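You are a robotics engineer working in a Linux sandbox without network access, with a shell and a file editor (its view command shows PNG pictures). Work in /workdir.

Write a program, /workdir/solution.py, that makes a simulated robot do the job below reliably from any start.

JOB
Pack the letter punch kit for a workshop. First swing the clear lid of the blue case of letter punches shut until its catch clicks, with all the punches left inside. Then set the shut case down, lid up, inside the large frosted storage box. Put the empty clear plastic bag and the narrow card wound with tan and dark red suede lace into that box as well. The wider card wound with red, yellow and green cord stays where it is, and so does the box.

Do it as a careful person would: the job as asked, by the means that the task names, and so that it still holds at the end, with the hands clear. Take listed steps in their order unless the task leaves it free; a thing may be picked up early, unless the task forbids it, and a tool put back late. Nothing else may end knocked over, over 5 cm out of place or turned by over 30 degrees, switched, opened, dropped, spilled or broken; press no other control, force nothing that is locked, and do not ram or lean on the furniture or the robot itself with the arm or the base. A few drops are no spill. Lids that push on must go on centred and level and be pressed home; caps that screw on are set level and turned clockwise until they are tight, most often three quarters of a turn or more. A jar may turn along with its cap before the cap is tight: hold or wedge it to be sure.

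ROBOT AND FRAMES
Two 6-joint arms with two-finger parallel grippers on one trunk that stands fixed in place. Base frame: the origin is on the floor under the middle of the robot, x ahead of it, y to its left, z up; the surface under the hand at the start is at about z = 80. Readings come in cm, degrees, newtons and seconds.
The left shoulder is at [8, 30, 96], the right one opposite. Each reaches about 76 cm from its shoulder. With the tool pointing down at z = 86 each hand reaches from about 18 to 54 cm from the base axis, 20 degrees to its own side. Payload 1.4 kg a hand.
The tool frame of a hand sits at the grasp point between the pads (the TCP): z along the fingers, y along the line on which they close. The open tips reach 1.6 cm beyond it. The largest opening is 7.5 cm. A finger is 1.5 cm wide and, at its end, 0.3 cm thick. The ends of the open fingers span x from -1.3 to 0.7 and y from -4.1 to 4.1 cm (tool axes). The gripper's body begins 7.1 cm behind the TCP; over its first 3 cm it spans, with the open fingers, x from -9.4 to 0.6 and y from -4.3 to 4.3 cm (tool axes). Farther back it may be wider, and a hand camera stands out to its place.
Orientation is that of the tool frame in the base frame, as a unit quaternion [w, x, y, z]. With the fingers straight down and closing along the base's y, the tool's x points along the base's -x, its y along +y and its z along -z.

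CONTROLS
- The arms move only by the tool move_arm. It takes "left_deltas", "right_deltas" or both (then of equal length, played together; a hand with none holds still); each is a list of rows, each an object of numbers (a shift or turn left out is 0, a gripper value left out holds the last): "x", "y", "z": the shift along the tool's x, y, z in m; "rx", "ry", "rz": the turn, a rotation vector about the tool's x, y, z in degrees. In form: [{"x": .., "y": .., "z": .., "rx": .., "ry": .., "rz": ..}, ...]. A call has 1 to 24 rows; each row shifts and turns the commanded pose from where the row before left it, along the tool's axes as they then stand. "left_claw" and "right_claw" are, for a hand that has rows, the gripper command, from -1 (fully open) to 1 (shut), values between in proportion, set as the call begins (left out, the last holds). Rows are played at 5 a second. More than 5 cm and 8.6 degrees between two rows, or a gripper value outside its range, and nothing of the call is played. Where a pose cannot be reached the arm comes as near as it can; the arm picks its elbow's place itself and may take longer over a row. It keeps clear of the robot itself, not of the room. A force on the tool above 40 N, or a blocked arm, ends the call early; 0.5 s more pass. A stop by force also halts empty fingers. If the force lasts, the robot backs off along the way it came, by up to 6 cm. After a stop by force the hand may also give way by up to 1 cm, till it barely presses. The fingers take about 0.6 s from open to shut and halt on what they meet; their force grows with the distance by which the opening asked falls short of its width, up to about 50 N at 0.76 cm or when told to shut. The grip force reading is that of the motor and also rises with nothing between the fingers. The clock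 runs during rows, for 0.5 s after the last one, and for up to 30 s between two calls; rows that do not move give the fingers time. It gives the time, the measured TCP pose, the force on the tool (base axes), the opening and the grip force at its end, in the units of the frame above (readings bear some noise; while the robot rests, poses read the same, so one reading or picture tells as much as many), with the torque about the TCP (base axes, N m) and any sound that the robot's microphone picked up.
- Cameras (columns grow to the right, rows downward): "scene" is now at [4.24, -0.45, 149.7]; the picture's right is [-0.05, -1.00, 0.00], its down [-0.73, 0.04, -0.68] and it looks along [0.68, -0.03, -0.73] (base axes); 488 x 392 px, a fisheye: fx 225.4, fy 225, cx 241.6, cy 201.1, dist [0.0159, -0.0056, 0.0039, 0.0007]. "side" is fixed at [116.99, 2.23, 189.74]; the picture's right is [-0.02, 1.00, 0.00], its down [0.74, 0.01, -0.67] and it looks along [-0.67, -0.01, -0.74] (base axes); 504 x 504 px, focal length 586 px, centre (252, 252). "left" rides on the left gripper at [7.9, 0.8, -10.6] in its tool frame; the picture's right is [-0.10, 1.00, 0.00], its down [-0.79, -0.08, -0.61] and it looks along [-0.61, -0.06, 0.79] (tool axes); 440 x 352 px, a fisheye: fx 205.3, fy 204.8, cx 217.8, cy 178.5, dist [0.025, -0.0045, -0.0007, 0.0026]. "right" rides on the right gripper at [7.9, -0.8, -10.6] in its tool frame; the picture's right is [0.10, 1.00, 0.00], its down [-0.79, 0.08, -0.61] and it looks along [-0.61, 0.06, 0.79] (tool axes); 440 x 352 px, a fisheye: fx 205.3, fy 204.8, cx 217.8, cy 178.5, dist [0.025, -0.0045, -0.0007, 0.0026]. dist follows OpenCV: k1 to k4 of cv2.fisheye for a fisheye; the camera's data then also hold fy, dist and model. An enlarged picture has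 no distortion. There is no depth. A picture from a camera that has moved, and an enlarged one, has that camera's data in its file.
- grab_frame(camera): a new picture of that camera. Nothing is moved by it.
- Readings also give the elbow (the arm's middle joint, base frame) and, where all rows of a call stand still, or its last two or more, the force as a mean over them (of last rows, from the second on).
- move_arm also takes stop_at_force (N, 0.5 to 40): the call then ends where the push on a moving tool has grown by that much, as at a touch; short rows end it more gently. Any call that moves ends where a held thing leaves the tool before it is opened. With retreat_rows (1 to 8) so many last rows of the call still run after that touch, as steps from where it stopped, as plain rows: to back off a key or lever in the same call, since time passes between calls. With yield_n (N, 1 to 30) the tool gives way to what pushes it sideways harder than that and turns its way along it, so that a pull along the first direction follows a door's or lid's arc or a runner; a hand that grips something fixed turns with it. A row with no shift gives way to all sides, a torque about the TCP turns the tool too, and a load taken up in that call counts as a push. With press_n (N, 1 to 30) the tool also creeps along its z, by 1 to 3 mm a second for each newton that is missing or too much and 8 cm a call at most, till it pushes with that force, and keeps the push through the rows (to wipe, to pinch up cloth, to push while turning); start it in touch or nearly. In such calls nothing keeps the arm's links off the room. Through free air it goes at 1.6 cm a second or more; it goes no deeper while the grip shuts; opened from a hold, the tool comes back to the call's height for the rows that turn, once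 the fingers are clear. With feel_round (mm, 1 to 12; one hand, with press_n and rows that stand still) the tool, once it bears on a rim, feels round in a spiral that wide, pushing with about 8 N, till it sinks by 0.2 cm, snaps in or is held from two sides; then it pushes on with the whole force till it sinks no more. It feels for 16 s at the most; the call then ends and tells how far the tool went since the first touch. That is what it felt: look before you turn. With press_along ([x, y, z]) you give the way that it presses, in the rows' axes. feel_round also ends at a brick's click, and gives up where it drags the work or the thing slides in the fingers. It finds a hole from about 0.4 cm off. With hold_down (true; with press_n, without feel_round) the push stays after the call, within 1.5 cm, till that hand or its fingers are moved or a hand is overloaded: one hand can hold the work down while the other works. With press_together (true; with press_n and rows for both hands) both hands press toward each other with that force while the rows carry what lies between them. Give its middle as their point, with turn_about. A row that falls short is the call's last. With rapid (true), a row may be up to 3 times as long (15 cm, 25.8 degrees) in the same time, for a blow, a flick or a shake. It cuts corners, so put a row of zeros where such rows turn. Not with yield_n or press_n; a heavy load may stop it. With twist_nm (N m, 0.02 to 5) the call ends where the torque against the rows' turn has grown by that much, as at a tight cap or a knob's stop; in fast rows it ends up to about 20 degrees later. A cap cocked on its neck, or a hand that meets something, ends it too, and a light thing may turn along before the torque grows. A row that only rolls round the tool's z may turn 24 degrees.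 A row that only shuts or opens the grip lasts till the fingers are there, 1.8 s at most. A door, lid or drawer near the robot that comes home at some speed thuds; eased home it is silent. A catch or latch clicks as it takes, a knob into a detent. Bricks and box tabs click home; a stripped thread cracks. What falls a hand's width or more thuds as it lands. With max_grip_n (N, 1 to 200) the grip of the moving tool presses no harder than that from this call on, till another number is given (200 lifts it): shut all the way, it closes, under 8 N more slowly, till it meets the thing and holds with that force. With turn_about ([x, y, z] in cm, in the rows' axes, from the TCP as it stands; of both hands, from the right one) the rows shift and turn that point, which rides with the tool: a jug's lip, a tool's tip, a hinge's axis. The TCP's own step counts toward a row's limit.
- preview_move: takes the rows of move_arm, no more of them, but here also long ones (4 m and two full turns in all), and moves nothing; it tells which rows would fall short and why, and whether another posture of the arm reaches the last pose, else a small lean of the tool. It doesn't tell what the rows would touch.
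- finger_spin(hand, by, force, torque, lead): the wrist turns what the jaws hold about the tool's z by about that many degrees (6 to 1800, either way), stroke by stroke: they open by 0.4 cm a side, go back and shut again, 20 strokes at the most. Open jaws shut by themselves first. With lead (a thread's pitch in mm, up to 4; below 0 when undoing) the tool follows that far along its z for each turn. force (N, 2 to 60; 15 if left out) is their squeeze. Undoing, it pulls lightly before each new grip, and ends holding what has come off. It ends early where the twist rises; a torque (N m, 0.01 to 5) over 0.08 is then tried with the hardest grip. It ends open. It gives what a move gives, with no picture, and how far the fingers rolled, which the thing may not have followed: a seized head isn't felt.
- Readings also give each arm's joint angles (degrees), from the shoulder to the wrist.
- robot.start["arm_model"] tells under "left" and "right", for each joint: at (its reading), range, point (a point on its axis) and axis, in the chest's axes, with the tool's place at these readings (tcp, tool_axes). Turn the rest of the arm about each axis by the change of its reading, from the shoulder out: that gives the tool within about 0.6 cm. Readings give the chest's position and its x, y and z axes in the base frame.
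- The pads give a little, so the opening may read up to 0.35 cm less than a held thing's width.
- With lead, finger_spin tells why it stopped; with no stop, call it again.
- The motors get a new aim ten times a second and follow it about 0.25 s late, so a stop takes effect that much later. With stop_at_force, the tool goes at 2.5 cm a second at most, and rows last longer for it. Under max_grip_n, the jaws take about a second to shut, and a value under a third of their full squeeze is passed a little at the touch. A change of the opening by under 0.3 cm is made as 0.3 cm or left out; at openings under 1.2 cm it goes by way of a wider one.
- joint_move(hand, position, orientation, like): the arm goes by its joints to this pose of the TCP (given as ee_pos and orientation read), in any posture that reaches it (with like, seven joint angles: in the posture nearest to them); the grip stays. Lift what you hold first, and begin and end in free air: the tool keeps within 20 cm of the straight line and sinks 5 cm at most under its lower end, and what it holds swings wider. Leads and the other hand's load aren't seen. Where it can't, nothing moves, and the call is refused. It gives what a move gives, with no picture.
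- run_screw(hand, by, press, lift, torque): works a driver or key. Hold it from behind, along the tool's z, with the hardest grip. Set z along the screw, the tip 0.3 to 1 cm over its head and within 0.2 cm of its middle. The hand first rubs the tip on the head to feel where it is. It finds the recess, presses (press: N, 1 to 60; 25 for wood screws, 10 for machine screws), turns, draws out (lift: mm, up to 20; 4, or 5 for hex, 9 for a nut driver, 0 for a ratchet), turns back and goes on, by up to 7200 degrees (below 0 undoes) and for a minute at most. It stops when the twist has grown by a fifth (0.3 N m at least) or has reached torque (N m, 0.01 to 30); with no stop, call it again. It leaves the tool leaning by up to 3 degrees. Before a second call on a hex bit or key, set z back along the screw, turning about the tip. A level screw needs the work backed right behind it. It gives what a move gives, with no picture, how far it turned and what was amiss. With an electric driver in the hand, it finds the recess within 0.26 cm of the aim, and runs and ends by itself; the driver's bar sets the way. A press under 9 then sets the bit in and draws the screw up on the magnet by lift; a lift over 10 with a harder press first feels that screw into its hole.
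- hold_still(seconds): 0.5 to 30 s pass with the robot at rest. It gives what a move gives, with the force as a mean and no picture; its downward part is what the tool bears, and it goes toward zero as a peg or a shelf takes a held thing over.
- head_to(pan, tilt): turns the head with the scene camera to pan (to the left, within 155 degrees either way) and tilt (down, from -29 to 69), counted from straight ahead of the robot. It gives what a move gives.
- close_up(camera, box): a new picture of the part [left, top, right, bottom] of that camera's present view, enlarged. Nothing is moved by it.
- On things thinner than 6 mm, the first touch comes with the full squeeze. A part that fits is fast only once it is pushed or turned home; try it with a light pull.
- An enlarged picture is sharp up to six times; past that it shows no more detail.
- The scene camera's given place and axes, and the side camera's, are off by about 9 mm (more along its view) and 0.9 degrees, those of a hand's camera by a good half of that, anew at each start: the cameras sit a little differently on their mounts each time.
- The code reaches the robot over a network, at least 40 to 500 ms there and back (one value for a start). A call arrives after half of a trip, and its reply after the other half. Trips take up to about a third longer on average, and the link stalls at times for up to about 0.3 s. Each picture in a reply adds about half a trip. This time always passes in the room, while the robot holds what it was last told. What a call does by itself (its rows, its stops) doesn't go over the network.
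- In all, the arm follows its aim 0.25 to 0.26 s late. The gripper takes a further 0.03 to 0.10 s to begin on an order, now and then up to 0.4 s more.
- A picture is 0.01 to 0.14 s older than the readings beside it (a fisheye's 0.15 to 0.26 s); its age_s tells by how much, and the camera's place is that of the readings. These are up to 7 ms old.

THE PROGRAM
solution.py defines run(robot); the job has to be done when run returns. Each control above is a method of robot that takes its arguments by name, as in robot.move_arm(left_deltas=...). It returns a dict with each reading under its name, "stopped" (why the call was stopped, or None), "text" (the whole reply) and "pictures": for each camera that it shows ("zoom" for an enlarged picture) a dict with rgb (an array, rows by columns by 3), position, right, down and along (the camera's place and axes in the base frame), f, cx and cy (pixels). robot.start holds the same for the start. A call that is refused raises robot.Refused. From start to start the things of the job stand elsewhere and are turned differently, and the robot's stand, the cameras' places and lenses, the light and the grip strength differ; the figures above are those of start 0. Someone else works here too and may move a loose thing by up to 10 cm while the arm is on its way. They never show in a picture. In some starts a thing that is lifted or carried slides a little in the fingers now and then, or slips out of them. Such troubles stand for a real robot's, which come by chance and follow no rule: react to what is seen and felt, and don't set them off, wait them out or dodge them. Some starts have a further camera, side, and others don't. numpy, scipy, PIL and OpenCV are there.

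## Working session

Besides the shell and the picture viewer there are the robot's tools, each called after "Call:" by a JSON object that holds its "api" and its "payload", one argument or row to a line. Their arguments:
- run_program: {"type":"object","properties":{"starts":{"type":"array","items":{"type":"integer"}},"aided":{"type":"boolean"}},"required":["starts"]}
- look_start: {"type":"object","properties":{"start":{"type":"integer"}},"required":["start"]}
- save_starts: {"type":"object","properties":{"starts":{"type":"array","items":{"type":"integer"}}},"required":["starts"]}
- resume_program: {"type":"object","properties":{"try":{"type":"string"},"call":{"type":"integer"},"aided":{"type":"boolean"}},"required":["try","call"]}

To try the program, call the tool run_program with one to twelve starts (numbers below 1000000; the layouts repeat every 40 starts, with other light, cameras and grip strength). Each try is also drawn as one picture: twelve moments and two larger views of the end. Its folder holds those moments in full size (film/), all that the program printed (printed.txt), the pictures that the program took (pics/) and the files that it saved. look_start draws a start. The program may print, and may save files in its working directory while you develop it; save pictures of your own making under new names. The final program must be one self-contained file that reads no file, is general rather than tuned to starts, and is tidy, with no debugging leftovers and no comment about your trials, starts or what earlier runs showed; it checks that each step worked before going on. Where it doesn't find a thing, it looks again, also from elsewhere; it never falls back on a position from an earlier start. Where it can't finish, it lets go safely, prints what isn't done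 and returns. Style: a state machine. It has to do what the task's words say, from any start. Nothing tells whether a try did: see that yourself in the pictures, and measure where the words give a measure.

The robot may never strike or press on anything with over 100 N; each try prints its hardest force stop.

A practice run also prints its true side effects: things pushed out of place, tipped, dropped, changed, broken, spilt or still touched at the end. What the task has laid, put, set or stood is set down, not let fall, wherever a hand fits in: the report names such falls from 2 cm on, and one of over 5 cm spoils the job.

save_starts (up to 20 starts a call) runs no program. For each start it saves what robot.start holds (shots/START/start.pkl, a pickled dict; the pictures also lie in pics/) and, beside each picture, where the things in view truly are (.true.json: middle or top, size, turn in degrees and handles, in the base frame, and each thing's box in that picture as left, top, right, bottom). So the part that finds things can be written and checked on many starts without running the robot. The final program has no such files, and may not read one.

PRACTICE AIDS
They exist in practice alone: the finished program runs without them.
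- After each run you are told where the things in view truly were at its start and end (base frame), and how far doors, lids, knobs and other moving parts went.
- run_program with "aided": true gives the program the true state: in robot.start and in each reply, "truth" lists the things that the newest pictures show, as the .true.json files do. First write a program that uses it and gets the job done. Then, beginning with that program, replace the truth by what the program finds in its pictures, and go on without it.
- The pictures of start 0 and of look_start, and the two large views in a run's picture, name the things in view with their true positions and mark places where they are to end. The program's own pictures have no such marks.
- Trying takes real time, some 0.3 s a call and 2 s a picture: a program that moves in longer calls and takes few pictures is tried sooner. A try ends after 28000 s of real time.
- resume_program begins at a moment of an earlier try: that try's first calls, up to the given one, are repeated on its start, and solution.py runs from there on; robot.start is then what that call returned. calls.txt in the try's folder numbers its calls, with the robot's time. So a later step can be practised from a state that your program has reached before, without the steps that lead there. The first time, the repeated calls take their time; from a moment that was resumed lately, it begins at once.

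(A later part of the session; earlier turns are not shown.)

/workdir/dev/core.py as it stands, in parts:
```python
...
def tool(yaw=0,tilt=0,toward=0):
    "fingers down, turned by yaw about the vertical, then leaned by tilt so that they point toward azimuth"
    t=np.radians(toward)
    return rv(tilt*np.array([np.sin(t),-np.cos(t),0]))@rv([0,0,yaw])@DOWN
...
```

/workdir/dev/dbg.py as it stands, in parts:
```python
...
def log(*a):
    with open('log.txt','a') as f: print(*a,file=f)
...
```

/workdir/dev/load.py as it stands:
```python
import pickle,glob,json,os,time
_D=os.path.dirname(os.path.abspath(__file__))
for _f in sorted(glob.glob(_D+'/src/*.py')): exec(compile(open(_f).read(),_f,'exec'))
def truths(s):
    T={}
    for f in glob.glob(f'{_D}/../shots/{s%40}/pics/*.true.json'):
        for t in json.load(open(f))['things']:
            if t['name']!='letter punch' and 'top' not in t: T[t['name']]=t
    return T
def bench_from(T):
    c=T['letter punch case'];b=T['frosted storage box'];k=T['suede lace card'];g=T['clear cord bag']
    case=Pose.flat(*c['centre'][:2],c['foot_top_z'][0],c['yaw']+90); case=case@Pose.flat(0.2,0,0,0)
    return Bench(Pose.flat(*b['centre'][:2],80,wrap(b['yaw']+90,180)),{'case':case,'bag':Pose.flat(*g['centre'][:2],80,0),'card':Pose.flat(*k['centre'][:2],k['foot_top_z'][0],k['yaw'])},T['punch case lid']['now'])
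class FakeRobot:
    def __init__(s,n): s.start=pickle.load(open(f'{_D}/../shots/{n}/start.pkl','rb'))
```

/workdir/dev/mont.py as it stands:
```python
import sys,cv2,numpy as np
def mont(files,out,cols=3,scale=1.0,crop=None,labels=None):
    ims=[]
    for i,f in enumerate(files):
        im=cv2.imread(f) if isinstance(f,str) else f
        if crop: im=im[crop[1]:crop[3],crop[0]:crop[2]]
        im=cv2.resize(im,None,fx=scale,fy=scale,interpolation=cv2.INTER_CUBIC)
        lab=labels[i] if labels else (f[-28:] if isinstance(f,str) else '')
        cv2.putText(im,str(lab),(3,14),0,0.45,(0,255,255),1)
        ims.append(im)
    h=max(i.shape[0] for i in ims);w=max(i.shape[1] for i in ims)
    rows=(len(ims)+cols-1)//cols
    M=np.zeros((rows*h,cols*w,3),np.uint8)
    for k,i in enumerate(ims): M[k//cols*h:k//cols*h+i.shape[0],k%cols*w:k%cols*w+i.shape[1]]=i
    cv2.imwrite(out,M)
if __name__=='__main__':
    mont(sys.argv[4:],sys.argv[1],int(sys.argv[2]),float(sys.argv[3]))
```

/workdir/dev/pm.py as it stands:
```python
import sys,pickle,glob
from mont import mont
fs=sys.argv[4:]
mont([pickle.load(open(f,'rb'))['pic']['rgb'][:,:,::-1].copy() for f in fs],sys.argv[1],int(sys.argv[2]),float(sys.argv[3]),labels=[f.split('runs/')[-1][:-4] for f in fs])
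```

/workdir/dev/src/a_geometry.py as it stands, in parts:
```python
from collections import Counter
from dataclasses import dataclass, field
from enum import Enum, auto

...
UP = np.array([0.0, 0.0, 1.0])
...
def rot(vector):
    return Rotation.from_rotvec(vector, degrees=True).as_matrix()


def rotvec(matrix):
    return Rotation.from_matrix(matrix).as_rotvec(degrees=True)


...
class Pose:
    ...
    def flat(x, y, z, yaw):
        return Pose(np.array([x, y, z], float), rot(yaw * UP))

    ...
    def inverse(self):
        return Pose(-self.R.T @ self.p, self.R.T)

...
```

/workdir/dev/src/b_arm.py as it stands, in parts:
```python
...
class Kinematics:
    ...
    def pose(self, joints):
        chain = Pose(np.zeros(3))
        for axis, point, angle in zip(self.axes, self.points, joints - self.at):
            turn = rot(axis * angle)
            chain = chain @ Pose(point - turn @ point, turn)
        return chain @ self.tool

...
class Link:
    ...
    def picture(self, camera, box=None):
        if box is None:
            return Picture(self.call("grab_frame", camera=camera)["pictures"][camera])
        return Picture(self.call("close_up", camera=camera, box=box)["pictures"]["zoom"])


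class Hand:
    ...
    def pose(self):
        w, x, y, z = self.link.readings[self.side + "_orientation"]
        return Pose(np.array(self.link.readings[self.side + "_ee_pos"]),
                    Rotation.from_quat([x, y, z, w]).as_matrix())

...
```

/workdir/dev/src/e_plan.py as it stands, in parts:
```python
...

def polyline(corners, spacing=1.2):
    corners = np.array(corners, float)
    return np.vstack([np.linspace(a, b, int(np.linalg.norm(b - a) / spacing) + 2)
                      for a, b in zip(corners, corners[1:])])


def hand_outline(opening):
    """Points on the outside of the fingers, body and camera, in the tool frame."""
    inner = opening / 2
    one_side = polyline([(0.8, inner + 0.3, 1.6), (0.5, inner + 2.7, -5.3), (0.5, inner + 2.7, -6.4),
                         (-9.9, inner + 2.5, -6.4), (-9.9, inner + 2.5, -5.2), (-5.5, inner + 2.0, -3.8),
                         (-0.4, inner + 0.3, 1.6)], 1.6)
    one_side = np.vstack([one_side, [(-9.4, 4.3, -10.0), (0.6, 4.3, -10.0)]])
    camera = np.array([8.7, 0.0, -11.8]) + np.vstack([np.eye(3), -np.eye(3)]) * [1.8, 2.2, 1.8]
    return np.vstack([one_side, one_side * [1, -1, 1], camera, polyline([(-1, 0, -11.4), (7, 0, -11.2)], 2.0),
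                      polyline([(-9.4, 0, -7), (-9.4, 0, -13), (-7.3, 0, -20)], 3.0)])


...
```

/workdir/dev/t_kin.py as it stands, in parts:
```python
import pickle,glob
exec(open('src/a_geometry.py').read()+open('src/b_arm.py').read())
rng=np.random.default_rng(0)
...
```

```bash
cd /workdir; python3 - <<'E'
import re,glob,numpy as np
for d in sorted(glob.glob('runs/010_*')):
    L=open(d+'/log.txt').read().split('MODE')[1:]
    o=[]
    for blk in L:
        lag=np.array([[float(v) for v in m.split()] for m in re.findall(r'lag=\[([^\]]*)\]',blk)])
        dq=np.array([[float(v) for v in m.split()] for m in re.findall(r'dq=\[([^\]]*)\]',blk)])
        o.append(f"{blk.split()[0]} m{lag[:8].mean(0).round(1)} s{lag[:8].std(0).round(2)} creep{np.abs(lag[8]-lag[7]).max():.2f}")
        if d.endswith('start1') : print(np.c_[lag[:9],dq[:9]])
    print(d[-7:],' | '.join(o))
E
cd dev; python3 pm.py ../view/a.png 6 0.6 ../runs/010_*/p00[68]_*cal.pkl
```

```text
[[ 0.   -0.03  0.36 -0.   -0.5   0.1  -0.    0.2   0.1 ]
 [ 0.25 -0.13 -0.44 -0.3   1.   -0.5   0.2   0.   -0.2 ]
 [-0.01 -0.11 -0.39 -0.1   0.4   0.2  -0.1   0.1   0.1 ]
 [-0.08  0.02  0.01  0.1  -0.2   0.3  -0.1   0.1   0.3 ]
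 [ 0.08 -0.07 -0.45 -0.1   1.   -0.5   0.5   0.1   0.1 ]
 [-0.13 -0.03  0.11  0.1  -0.4   0.3   0.    0.2   0.2 ]
 [ 0.1  -0.06 -0.51 -0.2   1.   -0.4   0.3   0.1  -0.  ]
 [ 0.14 -0.28  0.12 -0.4  -0.4   0.4  -0.1  -0.   -0.5 ]
 [ 0.14 -0.27  0.12 -0.4  -0.4   0.3  -0.1  -0.   -0.5 ]]
[[ 0.01  0.04 -0.4   0.1   1.   -0.6   0.5   0.1   0.3 ]
 [ 0.04 -0.12  0.17 -0.1  -0.5   0.5  -0.3   0.1  -0.  ]
 [-0.12 -0.02  0.19  0.1  -0.7   0.7  -0.4   0.3   0.3 ]
 [ 0.13 -0.3   0.21 -0.4  -0.7   0.8  -0.5   0.1  -0.3 ]
 [ 0.17 -0.1  -0.53 -0.2   1.1  -0.6   0.4   0.2   0.  ]
 [ 0.05 -0.11 -0.25 -0.2   0.4  -0.1   0.2   0.2   0.  ]
 [ 0.09 -0.16 -0.46 -0.2   0.4   0.4  -0.3   0.1  -0.2 ]
 [ 0.09 -0.23  0.   -0.3  -0.1   0.2  -0.1   0.   -0.3 ]
 [ 0.09 -0.22  0.   -0.3  -0.1   0.2  -0.1   0.   -0.3 ]]
[[ 0.02  0.14  0.18  0.1   0.   -0.4   0.1   0.1   0.1 ]
 [-0.06  0.01 -0.23 -0.    0.3  -0.    0.2   0.1   0.1 ]
 [-0.02  0.07 -0.19  0.1   0.1   0.3  -0.3  -0.    0.1 ]
 [ 0.04  0.16  0.21  0.1  -0.   -0.3   0.   -0.   -0.  ]
 [ 0.09  0.23  0.02  0.1   0.3  -0.5   0.    0.1   0.3 ]
 [ 0.06  0.13 -0.09  0.1   0.5  -0.6   0.2   0.    0.2 ]
 [-0.01  0.14 -0.28  0.2   0.3   0.2  -0.3   0.2   0.4 ]
 [ 0.06  0.13 -0.26  0.2   0.4   0.   -0.3   0.1   0.3 ]
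 [ 0.05  0.13 -0.26  0.2   0.4   0.   -0.3   0.1   0.3 ]]
_start1 fast m[ 0.  -0.1 -0.1] s[0.12 0.09 0.31] creep0.01 | slow m[ 0.1 -0.1 -0.1] s[0.08 0.1  0.29] creep0.01 | dither m[ 0.   0.1 -0.1] s[0.05 0.06 0.18] creep0.01
start10 fast m[ 0.1 -0.1 -0.2] s[0.12 0.08 0.26] creep0.01 | slow m[ 0.1 -0.1 -0.1] s[0.08 0.09 0.25] creep0.01 | dither m[ 0.   0.  -0.2] s[0.09 0.07 0.11] creep0.01
start11 fast m[ 0.1 -0.1 -0.1] s[0.14 0.08 0.29] creep0.02 | slow m[ 0.1 -0.1 -0.2] s[0.07 0.09 0.27] creep0.01 | dither m[ 0.1 -0.  -0.1] s[0.06 0.08 0.13] creep0.02
start13 fast m[ 0.1 -0.1 -0. ] s[0.11 0.1  0.23] creep0.01 | slow m[-0.  -0.1 -0.1] s[0.09 0.07 0.24] creep0.01 | dither m[-0.1  0.  -0.1] s[0.07 0.05 0.1 ] creep0.02
start14 fast m[ 0.  -0.1 -0.1] s[0.12 0.09 0.3 ] creep0.02 | slow m[ 0.  -0.1 -0.1] s[0.1  0.12 0.27] creep0.02 | dither m[ 0.   0.1 -0.1] s[0.04 0.03 0.14] creep0.01
_start2 fast m[ 0.  -0.1 -0.1] s[0.13 0.11 0.24] creep0.01 | slow m[ 0.  -0.1 -0.1] s[0.09 0.1  0.29] creep0.02 | dither m[ 0.1  0.1 -0.2] s[0.06 0.04 0.11] creep0.01
start21 fast m[ 0.1 -0.2 -0.2] s[0.08 0.09 0.33] creep0.01 | slow m[ 0.1 -0.1 -0.1] s[0.07 0.06 0.33] creep0.01 | dither m[ 0.1  0.  -0.1] s[0.07 0.08 0.17] creep0.00
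start22 fast m[ 0.1 -0.2 -0.2] s[0.1  0.11 0.29] creep0.02 | slow m[ 0.1 -0.1 -0.1] s[0.1  0.1  0.29] creep0.01 | dither m[ 0.   0.  -0.2] s[0.03 0.04 0.17] creep0.02
start23 fast m[ 0.1 -0.1 -0.1] s[0.13 0.08 0.29] creep0.01 | slow m[ 0.1 -0.  -0. ] s[0.09 0.1  0.29] creep0.01 | dither m[ 0.   0.  -0.1] s[0.08 0.06 0.19] creep0.00
_start3 fast m[ 0.  -0.  -0.3] s[0.11 0.11 0.35] creep0.01 | slow m[ 0.1 -0.1 -0.2] s[0.08 0.13 0.29] creep0.02 | dither m[ 0.1  0.1 -0.2] s[0.08 0.07 0.17] creep0.01
_start4 fast m[ 0.  -0.1 -0.2] s[0.1  0.09 0.28] creep0.02 | slow m[ 0.1 -0.2 -0.1] s[0.1  0.11 0.25] creep0.02 | dither m[-0.   0.  -0.1] s[0.06 0.04 0.13] creep0.01
_start6 fast m[ 0.2 -0.2 -0.2] s[0.1  0.13 0.32] creep0.02 | slow m[ 0.1 -0.2 -0.2] s[0.08 0.09 0.33] creep0.01 | dither m[-0.   0.  -0.1] s[0.06 0.05 0.16] creep0.01
```

View /workdir/view/a.png

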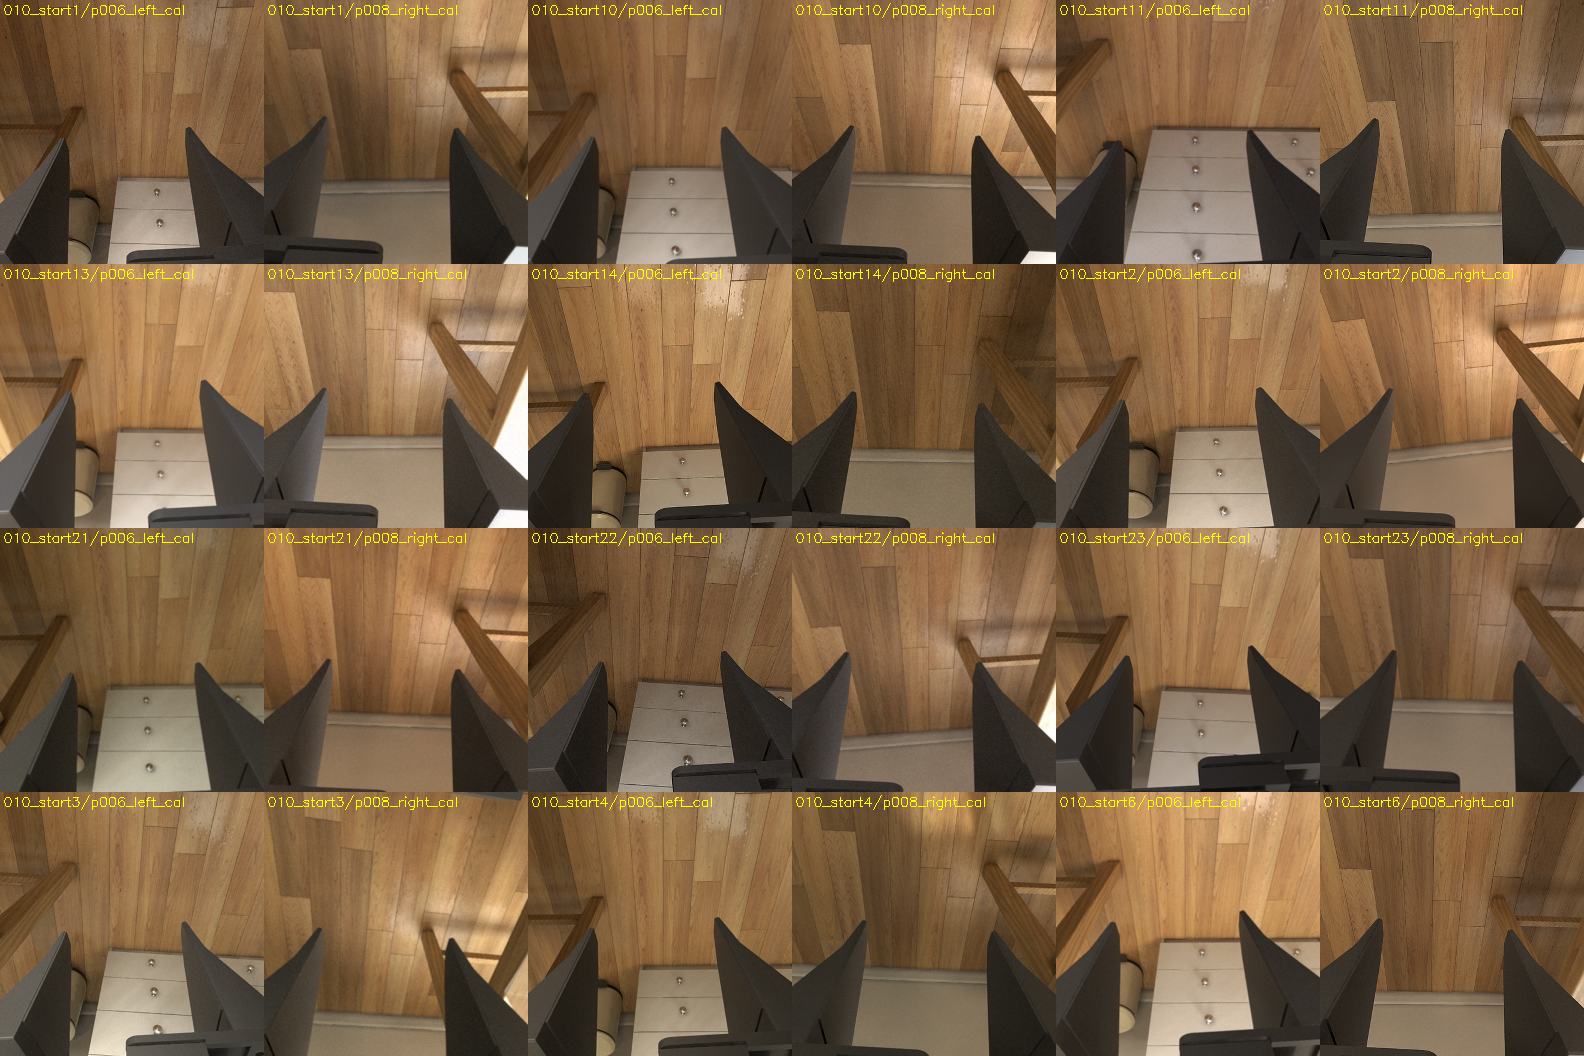

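```bash
cd /workdir/dev; cat > src/c_picture.py <<'E'


# ---------------------------------------------------------------- pictures

@dataclass
class Picture:
    rgb: np.ndarray
    camera: Pose
    focal: np.ndarray
    centre: np.ndarray
    fisheye: list

    @staticmethod
    def read(data):
        axes = Rotation.from_matrix(np.array([data["right"], data["down"], data["along"]]).T).as_matrix()
        return Picture(data["rgb"].astype(np.float32), Pose(np.array(data["position"]), axes),
                       np.array([data["f"], data.get("fy", data["f"])]), np.array([data["cx"], data["cy"]]),
                       data["dist"] if data.get("model") == "fisheye" else None)

    def project(self, points):
        local = self.camera.inverse()(points)
        if self.fisheye is None:
            return self.centre + self.focal * local[..., :2] / np.maximum(local[..., 2:], 1e-3)
        radius = np.maximum(np.linalg.norm(local[..., :2], axis=-1, keepdims=True), 1e-9)
        angle = np.minimum(np.arctan2(radius, local[..., 2:]), 1.5)
        bent = angle * np.polyval([*self.fisheye[::-1], 1.0], angle ** 2)
        return self.centre + self.focal * local[..., :2] * bent / radius

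    def sample(self, points):
        """Colours at a two-dimensional array of points; not a number outside the picture."""
        pixels = self.project(points).astype(np.float32)
        return cv2.remap(self.rgb, pixels, None, cv2.INTER_LINEAR, borderValue=(np.nan,) * 3)

    def blurred(self, sigma):
        return replace(self, rgb=cv2.GaussianBlur(self.rgb, (0, 0), sigma))


def polyline(corners, spacing=1.2):
    corners = np.array(corners, float)
    return np.vstack([np.linspace(a, b, int(np.linalg.norm(b - a) / spacing) + 2)
                      for a, b in zip(corners, corners[1:])])


def edge(start, end, bright, spacing=0.4):
    """Points along a straight edge, each with the direction in which the picture gets brighter."""
    points = polyline([start, end], spacing)
    along = (points[-1] - points[0]) / np.linalg.norm(points[-1] - points[0])
    normal = bright - along * (along @ bright)
    return np.stack([points, np.tile(normal / np.linalg.norm(normal), (len(points), 1))], 1)


def fit_edges(picture, pose, edges, tone, reaches, doubt):
    """Move a model's edges onto those of the picture; gives the pose and the share of points that agree.

    tone turns colours into brightness, reaches are the search widths of the rounds, and doubt is
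    how far the pose may be off in each of three shifts and three turns.
    """
    points, normals = edges[:, 0], edges[:, 1]
    doubt, change = np.array(doubt, float), np.zeros(6)

    def moved(amounts):
        return pose.moved(amounts[:3] * doubt[:3], amounts[3:] * doubt[3:])

    for reach in reaches:
        now = moved(change)
        offsets = np.linspace(-reach, reach, 33)
        profile = tone(picture.sample(now(points[:, None] + offsets[:, None] * normals[:, None])))
        slope = np.nan_to_num(ndimage.gaussian_filter1d(profile, 1.5, axis=1, order=1, mode="nearest"))
        peak = np.maximum(slope - 0.6 * slope.max(1, keepdims=True), 0) ** 2
        peak *= np.abs(np.arange(33) - slope.argmax(1)[:, None]) <= 3
        found = peak @ offsets / np.maximum(peak.sum(1), 1e-12)
        strength = np.clip(slope.max(1) / (np.percentile(slope.max(1), 60) + 1e-9), 0, 1)
        target = picture.project(now(points + found[:, None] * normals))
        along = picture.project(now(points + 0.05 * edges[:, 2])) - picture.project(now(points))
        across = along[:, ::-1] * [1, -1] / (np.linalg.norm(along, axis=1, keepdims=True) + 1e-9)
        scale = np.abs(((picture.project(now(points + normals * reach / 6))
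                         - picture.project(now(points))) * across).sum(1)) + 0.2

        def misses(amounts):
            return ((picture.project(moved(amounts)(points)) - target) * across).sum(1) / scale

        weight = strength
        for _ in range(4):
            change = optimize.least_squares(lambda amounts: np.r_[weight * misses(amounts), amounts], change,
                                            method="lm", max_nfev=30).x
            weight = strength / np.sqrt(1 + misses(change) ** 2) ** 1.5
    return moved(change), float(np.mean((np.abs(misses(change)) < 1.5) & (strength > 0.25)))
E
python3 - <<'E'
s=open('src/c_picture.py').read()
s=s.replace('''    """Points along a straight edge, each with the direction in which the picture gets brighter."""''','''    """Points along a straight edge, each with the direction to its bright side and that of the edge."""''')
s=s.replace("    return np.stack([points, np.tile(normal / np.linalg.norm(normal), (len(points), 1))], 1)","    return np.stack(np.broadcast_arrays(points, normal / np.linalg.norm(normal), along), 1)")
open('src/c_picture.py','w').write(s)
s=open('src/e_plan.py').read()
i=s.index('def polyline');j=s.index('def hand_outline')
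s=s[:i]+s[j:]
open('src/e_plan.py','w').write(s)
s=open('src/a_geometry.py').read()
s=s.replace("dataclass, field\n","dataclass, field, replace\n")
open('src/a_geometry.py','w').write(s)
s=open('src/b_arm.py').read()
s=s.replace("Picture(self.call","Picture.read(self.call")
open('src/b_arm.py','w').write(s)
E
cat >> load.py <<'E'
def P(f):
    d=pickle.load(open(f,'rb')); p=Picture.read(d['pic']); p.d=d; p.name=f.split('runs/')[-1][:-4]
    p.T={t['name']:t for t in d['truth'] or [] if t['name']!='letter punch' and 'top' not in t}
    if d['cam'] in('left','right'):
        r=d['read'];w,x,y,z=r[d['cam']+'_orientation'];p.tool=Pose(np.array(r[d['cam']+'_ee_pos']),Rotation.from_quat([x,y,z,w]).as_matrix())
    return p
def G(pat): return sorted(glob.glob(_D+'/../runs/'+pat))
def draw(p,pts,col=(0,255,0),im=None,s=1):
    if im is None: im=cv2.resize(np.clip(p.rgb,0,255).astype(np.uint8)[:,:,::-1],None,fx=s,fy=s,interpolation=cv2.INTER_CUBIC)
    for u in p.project(np.reshape(pts,(-1,3))):
        if np.isfinite(u).all(): cv2.circle(im,tuple(int(v) for v in ((u+.5)*s-.5)*16),8,col,-1,cv2.LINE_AA,4)
    return im
from mont import mont
E
cat > t_fing.py <<'E'
from load import *
# back-project the calibration zooms on the finger's planes, averaged
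ps=[P(f) for f in G('010_*/p00[68]_*cal.pkl')]
ims=[]
for p in ps: p.camera=p.tool.inverse()@p.camera
print([ (p.camera.p.round(2)) for p in ps[:2]],ps[0].focal,ps[0].centre)
z=np.arange(3,-5,-0.02)
for sg in (1,-1):
  for side in ('left','right'):
    y=np.arange(2.5,7.5,0.02); x=np.arange(-6,2,0.02)
    A=np.stack(np.broadcast_arrays(0.7,sg*y[None],z[:,None]),-1); B=np.stack(np.broadcast_arrays(x[None],sg*3.75,z[:,None]),-1)
    for Q,ax in((A,y),(B,x)):
        a=np.nanmean([p.sample(Q) for p in ps if p.d['cam']==side],0); a=np.nan_to_num(a*1.5).clip(0,255).astype(np.uint8)[:,:,::-1].copy()
        for i,v in enumerate(z):
            if abs(v-round(v))<.01: a[i,::4]=(0,255,0)
        for i,v in enumerate(ax):
            if abs(v-round(v))<.01: a[::4,i]=(0,255,0)
        ims.append(a)
mont(ims,'../view/a.png',4,1.0,labels=['']*8)
E
python3 t_fing.py 2>&1 | grep -v Warn
```

```text
  a=np.nanmean([p.sample(Q) for p in ps if p.d['cam']==side],0); a=np.nan_to_num(a*1.5).clip(0,255).astype(np.uint8)[:,:,::-1].copy()
[array([  7.97,   0.66, -10.64]), array([  7.94,  -0.73, -10.59])] [390.8 390.8] [214.1 263.3]
```

View /workdir/view/a.png

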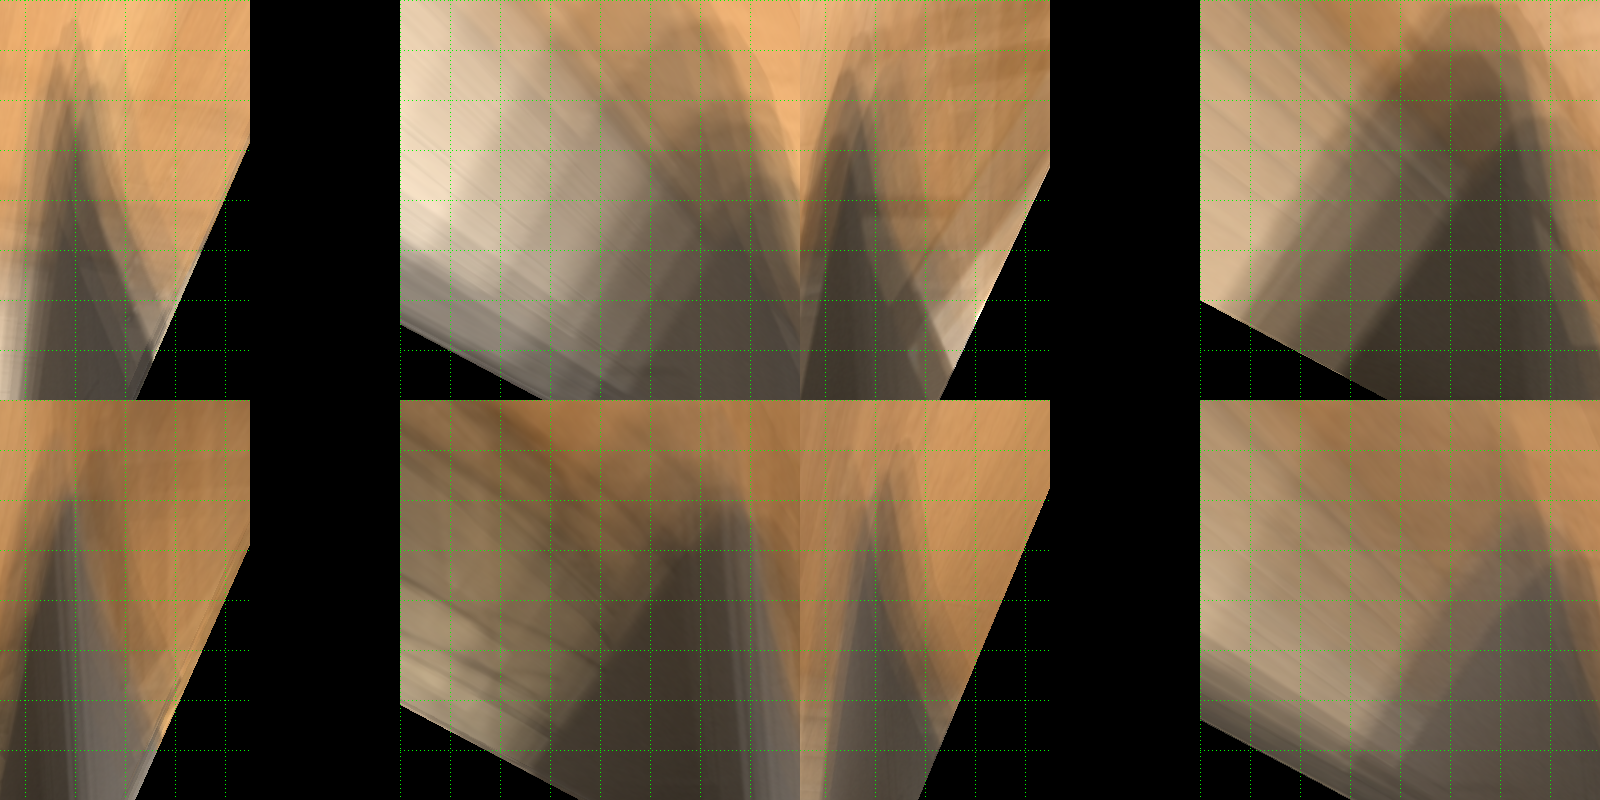

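```bash
cd /workdir/dev; cat > t_fing.py <<'E'
from load import *
ps=[P(f) for f in G('010_*/p00[68]_*cal.pkl')]
for p in ps: p.camera=p.tool.inverse()@p.camera
print('given mount sd',np.std([p.camera.p for p in ps[::2]],0).round(2),np.std([rotvec(p.camera.R@ps[0].camera.R.T) for p in ps[::2]],0).round(2))
def model(v):
    ztip,yo0,yo1,yo2,xi0,xi1=v
    E=[]
    for s in(1,-1):
        Y=np.array([0,s,0.])
        E+=[edge((0.6,s*yo0,1.2),(0.6,s*yo1,-1.0),Y,0.2),edge((0.6,s*yo1,-1.0),(0.6,s*yo2,-3.0),Y,0.2),edge((xi0,s*3.75,0.8),(xi1,s*3.75,-2.0),-Y,0.2),edge((0.6,s*3.8,ztip),(0.6,s*3.98,ztip),UP,0.03)]
    return E
tone=lambda c:np.log(np.maximum(2*c[...,0]-c[...,2],1)+8)
v=np.array([1.6,4.15,4.7,5.4,-1.0,-3.2])
for it in range(8):
    E=model(v);res=[fit_edges(p,Pose(np.zeros(3)),np.vstack(E),tone,(0.9,0.5,0.25,0.15),(0.4,0.4,0.4,0.6,0.6,0.6)) for p in ps]
    mean=np.mean([r[0].p for r in res],0)
    # model update: minimise the offsets to the picture edges with the mean correction removed
    obs=[]
    for p,(q,a) in zip(ps,res):
        for k,e in enumerate(E):
            o=np.linspace(-.3,.3,41);pr=tone(p.sample(q(e[:,0,None]+o[:,None]*e[:,1,None])));sl=np.nan_to_num(ndimage.gaussian_filter1d(pr,1.5,axis=1,order=1))
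            obs.append((p,Pose(q.p-mean*[1,0,1],q.R),k,p.project(q(e[:,0]+o[sl.argmax(1),None]*e[:,1]))))
    def r(v):
        M=model(v);out=[]
        for p,q,k,u in obs:
            a,b=p.project(q(M[k][[0,-1],0]));d=(b-a)/np.linalg.norm(b-a);out.append((u-a)@[d[1],-d[0]])
        return np.concatenate(out)
    v=optimize.least_squares(r,v,loss='cauchy',f_scale=1).x
    print(v.round(2),'mean',mean.round(2),'sd',np.std([r[0].p for r in res],0).round(2),'agree',np.round([min(r[1] for r in res),np.mean([r[1] for r in res])],2),np.median(np.abs(r(v))).round(2))
print(np.round([[*r[0].p,*rotvec(r[0].R),r[1]] for r in res],2))
mont([draw(p,q(np.vstack(E)[:,0]))[150:400] for p,(q,a) in zip(ps,res)],'../view/a.png',5,0.8,labels=['']*24)
E
python3 t_fing.py 2>&1 | grep -v Warn
```

```text
given mount sd [0.1  0.08 0.02] [0.04 0.05 0.09]
[ 1.61  4.13  4.55  5.38 -1.15 -3.1 ] mean [-0.07 -0.03  0.  ] sd [0.34 0.36 0.38] agree [0.46 0.61] 0.41
[ 1.65  4.13  4.54  5.39 -1.16 -3.07] mean [ 0.   -0.02  0.  ] sd [0.34 0.37 0.39] agree [0.68 0.9 ] 0.29
[ 1.65  4.13  4.54  5.38 -1.16 -3.07] mean [-0.   -0.02  0.  ] sd [0.34 0.37 0.39] agree [0.72 0.92] 0.29
[ 1.65  4.13  4.54  5.38 -1.16 -3.07] mean [-0.   -0.02 -0.  ] sd [0.34 0.37 0.39] agree [0.7  0.92] 0.3
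[ 1.65  4.13  4.54  5.38 -1.16 -3.07] mean [-0.   -0.02 -0.  ] sd [0.34 0.37 0.39] agree [0.7  0.92] 0.29
[ 1.65  4.13  4.54  5.38 -1.16 -3.07] mean [-0.   -0.02 -0.  ] sd [0.34 0.37 0.39] agree [0.69 0.92] 0.29
[ 1.65  4.13  4.54  5.38 -1.16 -3.07] mean [-0.   -0.02 -0.  ] sd [0.34 0.37 0.39] agree [0.7  0.92] 0.29
[ 1.65  4.13  4.54  5.37 -1.16 -3.07] mean [-0.   -0.02 -0.  ] sd [0.34 0.37 0.39] agree [0.7  0.92] 0.28
[[-0.25 -0.39  0.14 -0.27  0.49 -0.38  0.7 ]
 [ 0.51 -0.11  0.06 -0.14  0.24  0.16  0.94]
 [-0.02  0.15 -0.42 -0.27 -0.07  0.32  0.94]
 [-0.19 -0.33  0.3   0.46  0.55  0.11  0.96]
 [ 0.    0.03 -0.48 -0.73 -0.2  -0.07  0.94]
 [ 0.45 -0.46 -0.03  0.35  0.22 -0.36  0.92]
 [ 0.58  0.57 -0.3  -0.04 -0.07 -0.    0.77]
 [-0.17 -0.33  0.44  0.02 -0.29  0.06  0.96]
 [ 0.61 -0.22 -0.   -0.16  0.36  0.08  0.97]
 [-0.23 -0.21 -0.01  0.24 -0.2   0.33  0.96]
 [ 0.35  0.39 -0.76 -0.07  0.19 -0.1   0.8 ]
 [ 0.11  0.41  0.06  0.4   0.32 -0.11  0.93]
 [-0.5   0.39 -0.25 -0.59  0.27 -0.32  0.96]
 [-0.27  0.09 -0.22  0.46  0.03  0.15  0.96]
 [-0.32  0.43  0.66 -0.12  0.31 -0.22  0.97]
 [ 0.19 -0.48 -0.21  0.56  0.38 -0.23  0.93]
 [-0.03  0.32  0.78 -0.08  0.09  0.43  0.94]
 [ 0.13  0.53  0.3   0.86  0.48  0.41  0.91]
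 [-0.73 -0.51  0.7  -0.39  0.04 -0.05  0.94]
 [-0.42 -0.35 -0.64  0.28  0.26  0.02  0.92]
 [-0.02 -0.19  0.19  0.07 -0.26 -0.06  0.74]
 [-0.1   0.51 -0.21  0.05 -0.38  0.1   0.99]
 [ 0.21 -0.42  0.14  0.01  0.32  0.07  0.94]
 [ 0.06 -0.22 -0.26  0.29  0.19  0.31  0.99]]
```

View /workdir/view/a.png

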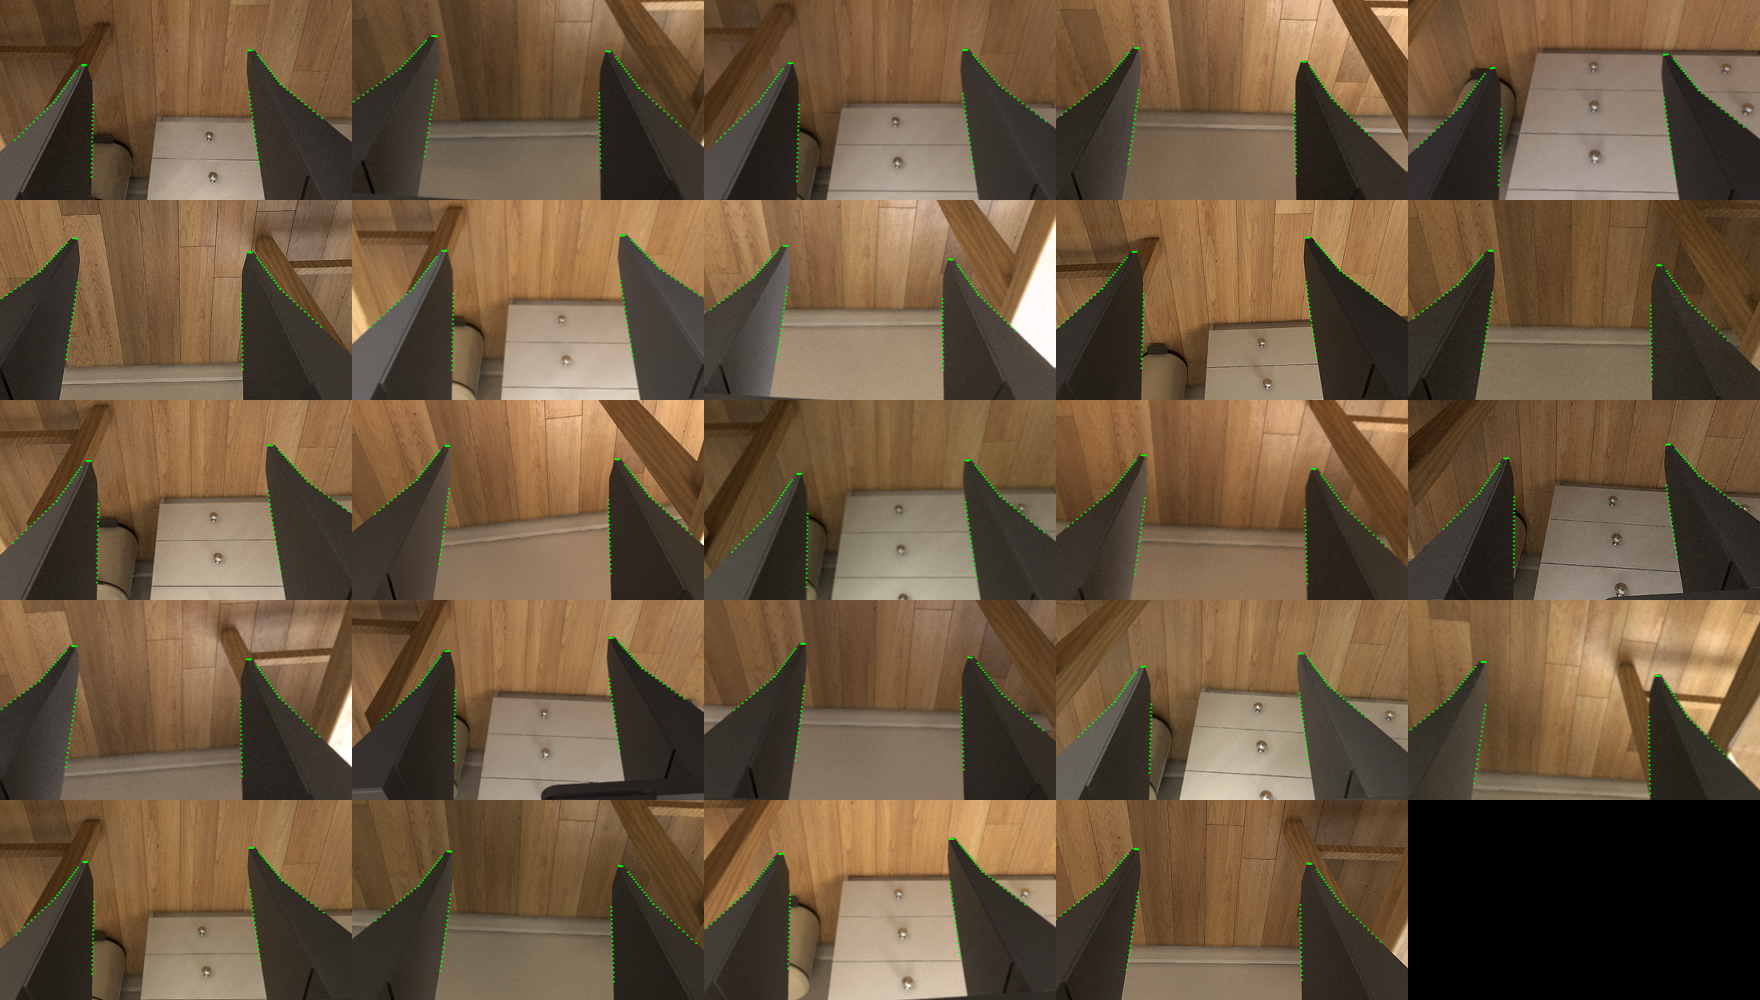

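```bash
cd /workdir/dev; python3 -c "import cv2,scipy,numpy,sys;print(cv2.__version__,scipy.__version__,numpy.__version__,sys.version)"; cat >> src/c_picture.py <<'E'


def tones(rgb):
    """Brightness and two measures of hue; a colour cast only adds a constant to each."""
    r, g, b = np.moveaxis(np.log(np.asarray(rgb, np.float32) + 20), -1, 0)
    return np.stack([(r + g + b) / 3, r - b, 2 * (r - g)], -1)


def grid(low, high, cell, z):
    x, y = np.meshgrid(np.arange(low[0], high[0] + cell / 2, cell), np.arange(low[1], high[1] + cell / 2, cell),
                       indexing="ij")
    return np.stack([x, y, np.full_like(x, z)], -1)


class TopView:
    """Pictures laid out on a level plane: rows run along x, columns along y."""

    def __init__(self, pictures, low, high, z, cell):
        self.cell = cell
        self.points = grid(low, high, cell, z)
        self.rgb = np.full(self.points.shape, np.nan, np.float32)
        fine = grid(np.subtract(low, cell / 4), self.points[-1, -1] + cell / 4, cell / 2, z)
        for picture in pictures:
            layer = cv2.resize(picture.sample(fine), self.rgb.shape[1::-1], interpolation=cv2.INTER_AREA)
            self.rgb = np.where(np.isnan(self.rgb), layer, self.rgb)
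        self.seen = np.isfinite(self.rgb[..., 0])
        self.rgb[~self.seen] = np.median(self.rgb[self.seen], axis=0) if self.seen.any() else 0.0

    def match(self, look, yaws, allowed=True):
        """The best correlation with a thing's look, and the pose that has it."""
        reach = self.cell * np.ceil(look.radius / self.cell)
        square = grid((-reach, -reach), (reach, reach), self.cell, 0.0)
        image = tones(self.rgb)
        best = (-1.0, None)
        for yaw in yaws:
            pattern = tones(look.paint(square @ rot(yaw * UP)))
            mask = np.isfinite(pattern[..., 0]).astype(np.float32)
            pattern = np.nan_to_num(pattern - np.nanmean(pattern, axis=(0, 1)))
            agree = sum(cv2.filter2D(image[..., i], -1, pattern[..., i]) for i in range(3))
            spread = (cv2.filter2D((image ** 2).sum(-1), -1, mask)
                      - (cv2.filter2D(image, -1, mask) ** 2).sum(-1) / mask.sum())
            power = (pattern ** 2).sum()
            score = np.where(allowed, agree / np.sqrt((np.maximum(spread, 0) + 0.05 * power) * power), -1.0)
            i = np.unravel_index(score.argmax(), score.shape)
            if score[i] > best[0]:
                best = (float(score[i]), Pose.flat(*self.points[i][:2], self.points[i][2] - look.z, yaw))
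        return best
E
cat > src/d_things.py <<'E'


# ---------------------------------------------------------------- what the things look like

@dataclass
class Look:
    """A thing seen from above, as coloured rectangles (x0, x1, y0, y1, colour) at about height z."""
    z: float
    patches: list

    @property
    def radius(self):
        return max(np.hypot(max(map(abs, patch[:2])), max(map(abs, patch[2:4]))) for patch in self.patches)

    def paint(self, points):
        x, y = points[..., 0], points[..., 1]
        rgb = np.full(points.shape, np.nan, np.float32)
        for x0, x1, y0, y1, colour in self.patches:
            rgb[(x >= x0) & (x < x1) & (y >= y0) & (y < y1)] = colour
        return rgb


WOOD = (200, 160, 105)
X, Y = np.eye(3)[:2]

# The case: x points to its hinge, and the label on its shut lid has a white part and a dark band.
LID_TOP = 5.65
LABEL_X, LABEL_Y = (-3.26, 1.19, 3.13), (-4.45, 7.37)
SHUT_CASE = Look(LID_TOP, [(-3.0, 3.0, -7.6, 0.0, (65, 65, 62)), (3.0, 4.4, -4.0, 7.0, WOOD),
                           (*LABEL_X[:2], *LABEL_Y, (240, 230, 200)), (*LABEL_X[1:], *LABEL_Y, (55, 53, 48))])
LABEL_EDGES = np.vstack(
    [edge((x, LABEL_Y[0] + 0.4, LID_TOP), (x, LABEL_Y[1] - 0.4, LID_TOP), bright)
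     for x, bright in zip(LABEL_X, (X, -X, X))]
    + [edge((LABEL_X[0] + 0.3, y, LID_TOP), (LABEL_X[1] - 0.3, y, LID_TOP), bright, 0.2)
       for y, bright in zip(LABEL_Y, (Y, -Y))])

# The outline of the open fingers as a hand camera sees them, in the tool frame.
FINGER_EDGES = np.vstack([part for side in (1, -1) for part in (
    edge((0.6, side * 4.13, 1.2), (0.6, side * 4.54, -1.0), side * Y, 0.2),
    edge((0.6, side * 4.54, -1.0), (0.6, side * 5.38, -3.0), side * Y, 0.2),
    edge((-1.16, side * 3.75, 0.8), (-3.07, side * 3.75, -2.0), -side * Y, 0.2),
    edge((0.6, side * 3.8, 1.65), (0.6, side * 3.98, 1.65), UP, 0.03))])


def warmth(rgb):
    return np.log(np.maximum(2 * rgb[..., 0] - rgb[..., 2], 1) + 8)


def whiteness(rgb):
    return np.sqrt(rgb @ np.float32([0.2, 0.2, 0.6]))
E
cat >> load.py <<'E'
def calib(d):
    out={}
    for f in glob.glob(d+'/p00[68]_*cal.pkl'):
        p=P(f);p.camera=p.tool.inverse()@p.camera
        out[p.d['cam']]=fit_edges(p,Pose(np.zeros(3)),FINGER_EDGES,warmth,(0.9,0.5,0.25,0.15),(0.4,0.4,0.4,0.6,0.6,0.6))[0]
    return out
def fixcam(p,C):
    p.camera=p.tool@C[p.d['cam']].inverse()@p.tool.inverse()@p.camera
E
cat > t_label.py <<'E'
from load import *
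d=G('009_start0')[0];C=calib(d);ims=[]
print({k:v.p.round(2) for k,v in C.items()})
for f in G('009_start0/p*_right_case.pkl')[:8]+G('009_start0/p*_scene_case.pkl')[:3]:
    p=P(f);hand=p.d['cam']!='scene'
    if hand: fixcam(p,C)
    c=np.array(p.T['letter punch case']['centre'])+[.2,0,0];t0=time.time()
    v=TopView([p],c[:2]-14,c[:2]+14,80+LID_TOP,0.25)
    sc,q=v.match(SHUT_CASE,range(0,360,6));t1=time.time()
    q0=q
    q=q@Pose(np.array([0,1.5,LID_TOP]));E=LABEL_EDGES.copy();E[:,0]-=[0,1.5,LID_TOP]
    q,a=fit_edges(p,q,E,whiteness,(1.0,0.7,0.4,0.2,0.15),(1,1,1,4,4,4) if hand else (1,1,.01,.01,.01,4))
    q=q@Pose(-np.array([0,1.5,LID_TOP]))
    s=''
    if hand:
        S=rotvec(q.R);S[2]=0;lv=p.tool.p+rot(-S)@(q.p-p.tool.p);s=f'tool {p.tool.p} levelled {lv.round(2)}'
    print(p.name,round(sc,2),q0.p.round(1),q0.yaw.__round__(),'->',q.p.round(2),rotvec(q.R).round(1),round(a,2),s,f'{t1-t0:.1f} {time.time()-t1:.1f}')
    ims.append(draw(p,q(LABEL_EDGES[:,0])))
mont(ims[:6]+ims[-2:],'../view/a.png',4,1,labels=['']*24)
E
python3 t_label.py
```

```text
4.12.0 1.16.1 2.3.5 3.13.15 (main, Aug  5 2026, 12:25:43) [GCC 15.3.0]
{'left': array([0.04, 0.35, 0.58]), 'right': array([-0.17, -0.08, -0.43])}
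009_start0/p035_right_case 0.9 [42.5  6.8 80. ] 0 -> [42.28  6.55 81.06] [ 2.7  1.5 -1.2] 0.74 tool [42.68  4.83 96.54] levelled [42.68  5.81 80.99] 0.5 0.1
009_start0/p040_right_case 0.89 [42.2  6.2 80. ] 0 -> [41.9   6.33 80.5 ] [ 3.3  3.5 -1.5] 0.8 tool [42.45  4.97 88.48] levelled [42.39  5.87 80.41] 0.5 0.1
009_start0/p056_right_case 0.91 [42.5  6.5 80. ] 0 -> [42.24  6.45 80.99] [ 2.4  1.3 -1. ] 0.76 tool [42.9   4.85 96.44] levelled [42.61  5.8  80.92] 0.5 0.0
009_start0/p062_right_case 0.9 [42.2  6.2 80. ] 0 -> [41.96  6.32 80.48] [ 3.1  2.9 -1.5] 0.84 tool [42.53  5.1  88.93] levelled [42.39  5.86 80.41] 0.5 0.0
009_start0/p083_right_case 0.89 [42.8  6.8 80. ] 0 -> [42.4   6.47 81.08] [ 2.4  1.1 -1.3] 0.74 tool [43.    4.69 96.41] levelled [42.71  5.83 81.01] 0.5 0.0
009_start0/p087_right_case 0.89 [42.2  6.2 80. ] 0 -> [41.91  6.36 80.51] [ 3.   3.6 -1.5] 0.81 tool [42.49  5.05 88.57] levelled [42.42  5.94 80.43] 0.5 0.0
009_start0/p103_right_case 0.89 [42.8  6.8 80. ] 0 -> [42.43  6.6  81.18] [ 2.7  1.  -1.3] 0.73 tool [42.84  4.61 96.21] levelled [42.7   5.88 81.09] 0.5 0.0
009_start0/p108_right_case 0.9 [42.2  6.2 80. ] 0 -> [41.91  6.43 80.53] [ 3.1  3.5 -1.3] 0.81 tool [42.5   5.   88.58] levelled [42.4   5.99 80.44] 0.5 0.1
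009_start0/p014_scene_case 0.51 [50.2  7.8 80. ] 180 -> [50.35  7.95 80.  ] [ -0.    0.  179.2] 0.27  0.5 0.0
009_start0/p031_scene_case 0.87 [42.8  5.  80. ] 0 -> [42.71  5.06 80.  ] [ 0.  -0.  -0.8] 0.61  0.5 0.0
009_start0/p051_scene_case 0.87 [42.8  5.  80. ] 0 -> [42.71  5.06 80.  ] [ 0.  -0.  -0.9] 0.61  0.5 0.0
```

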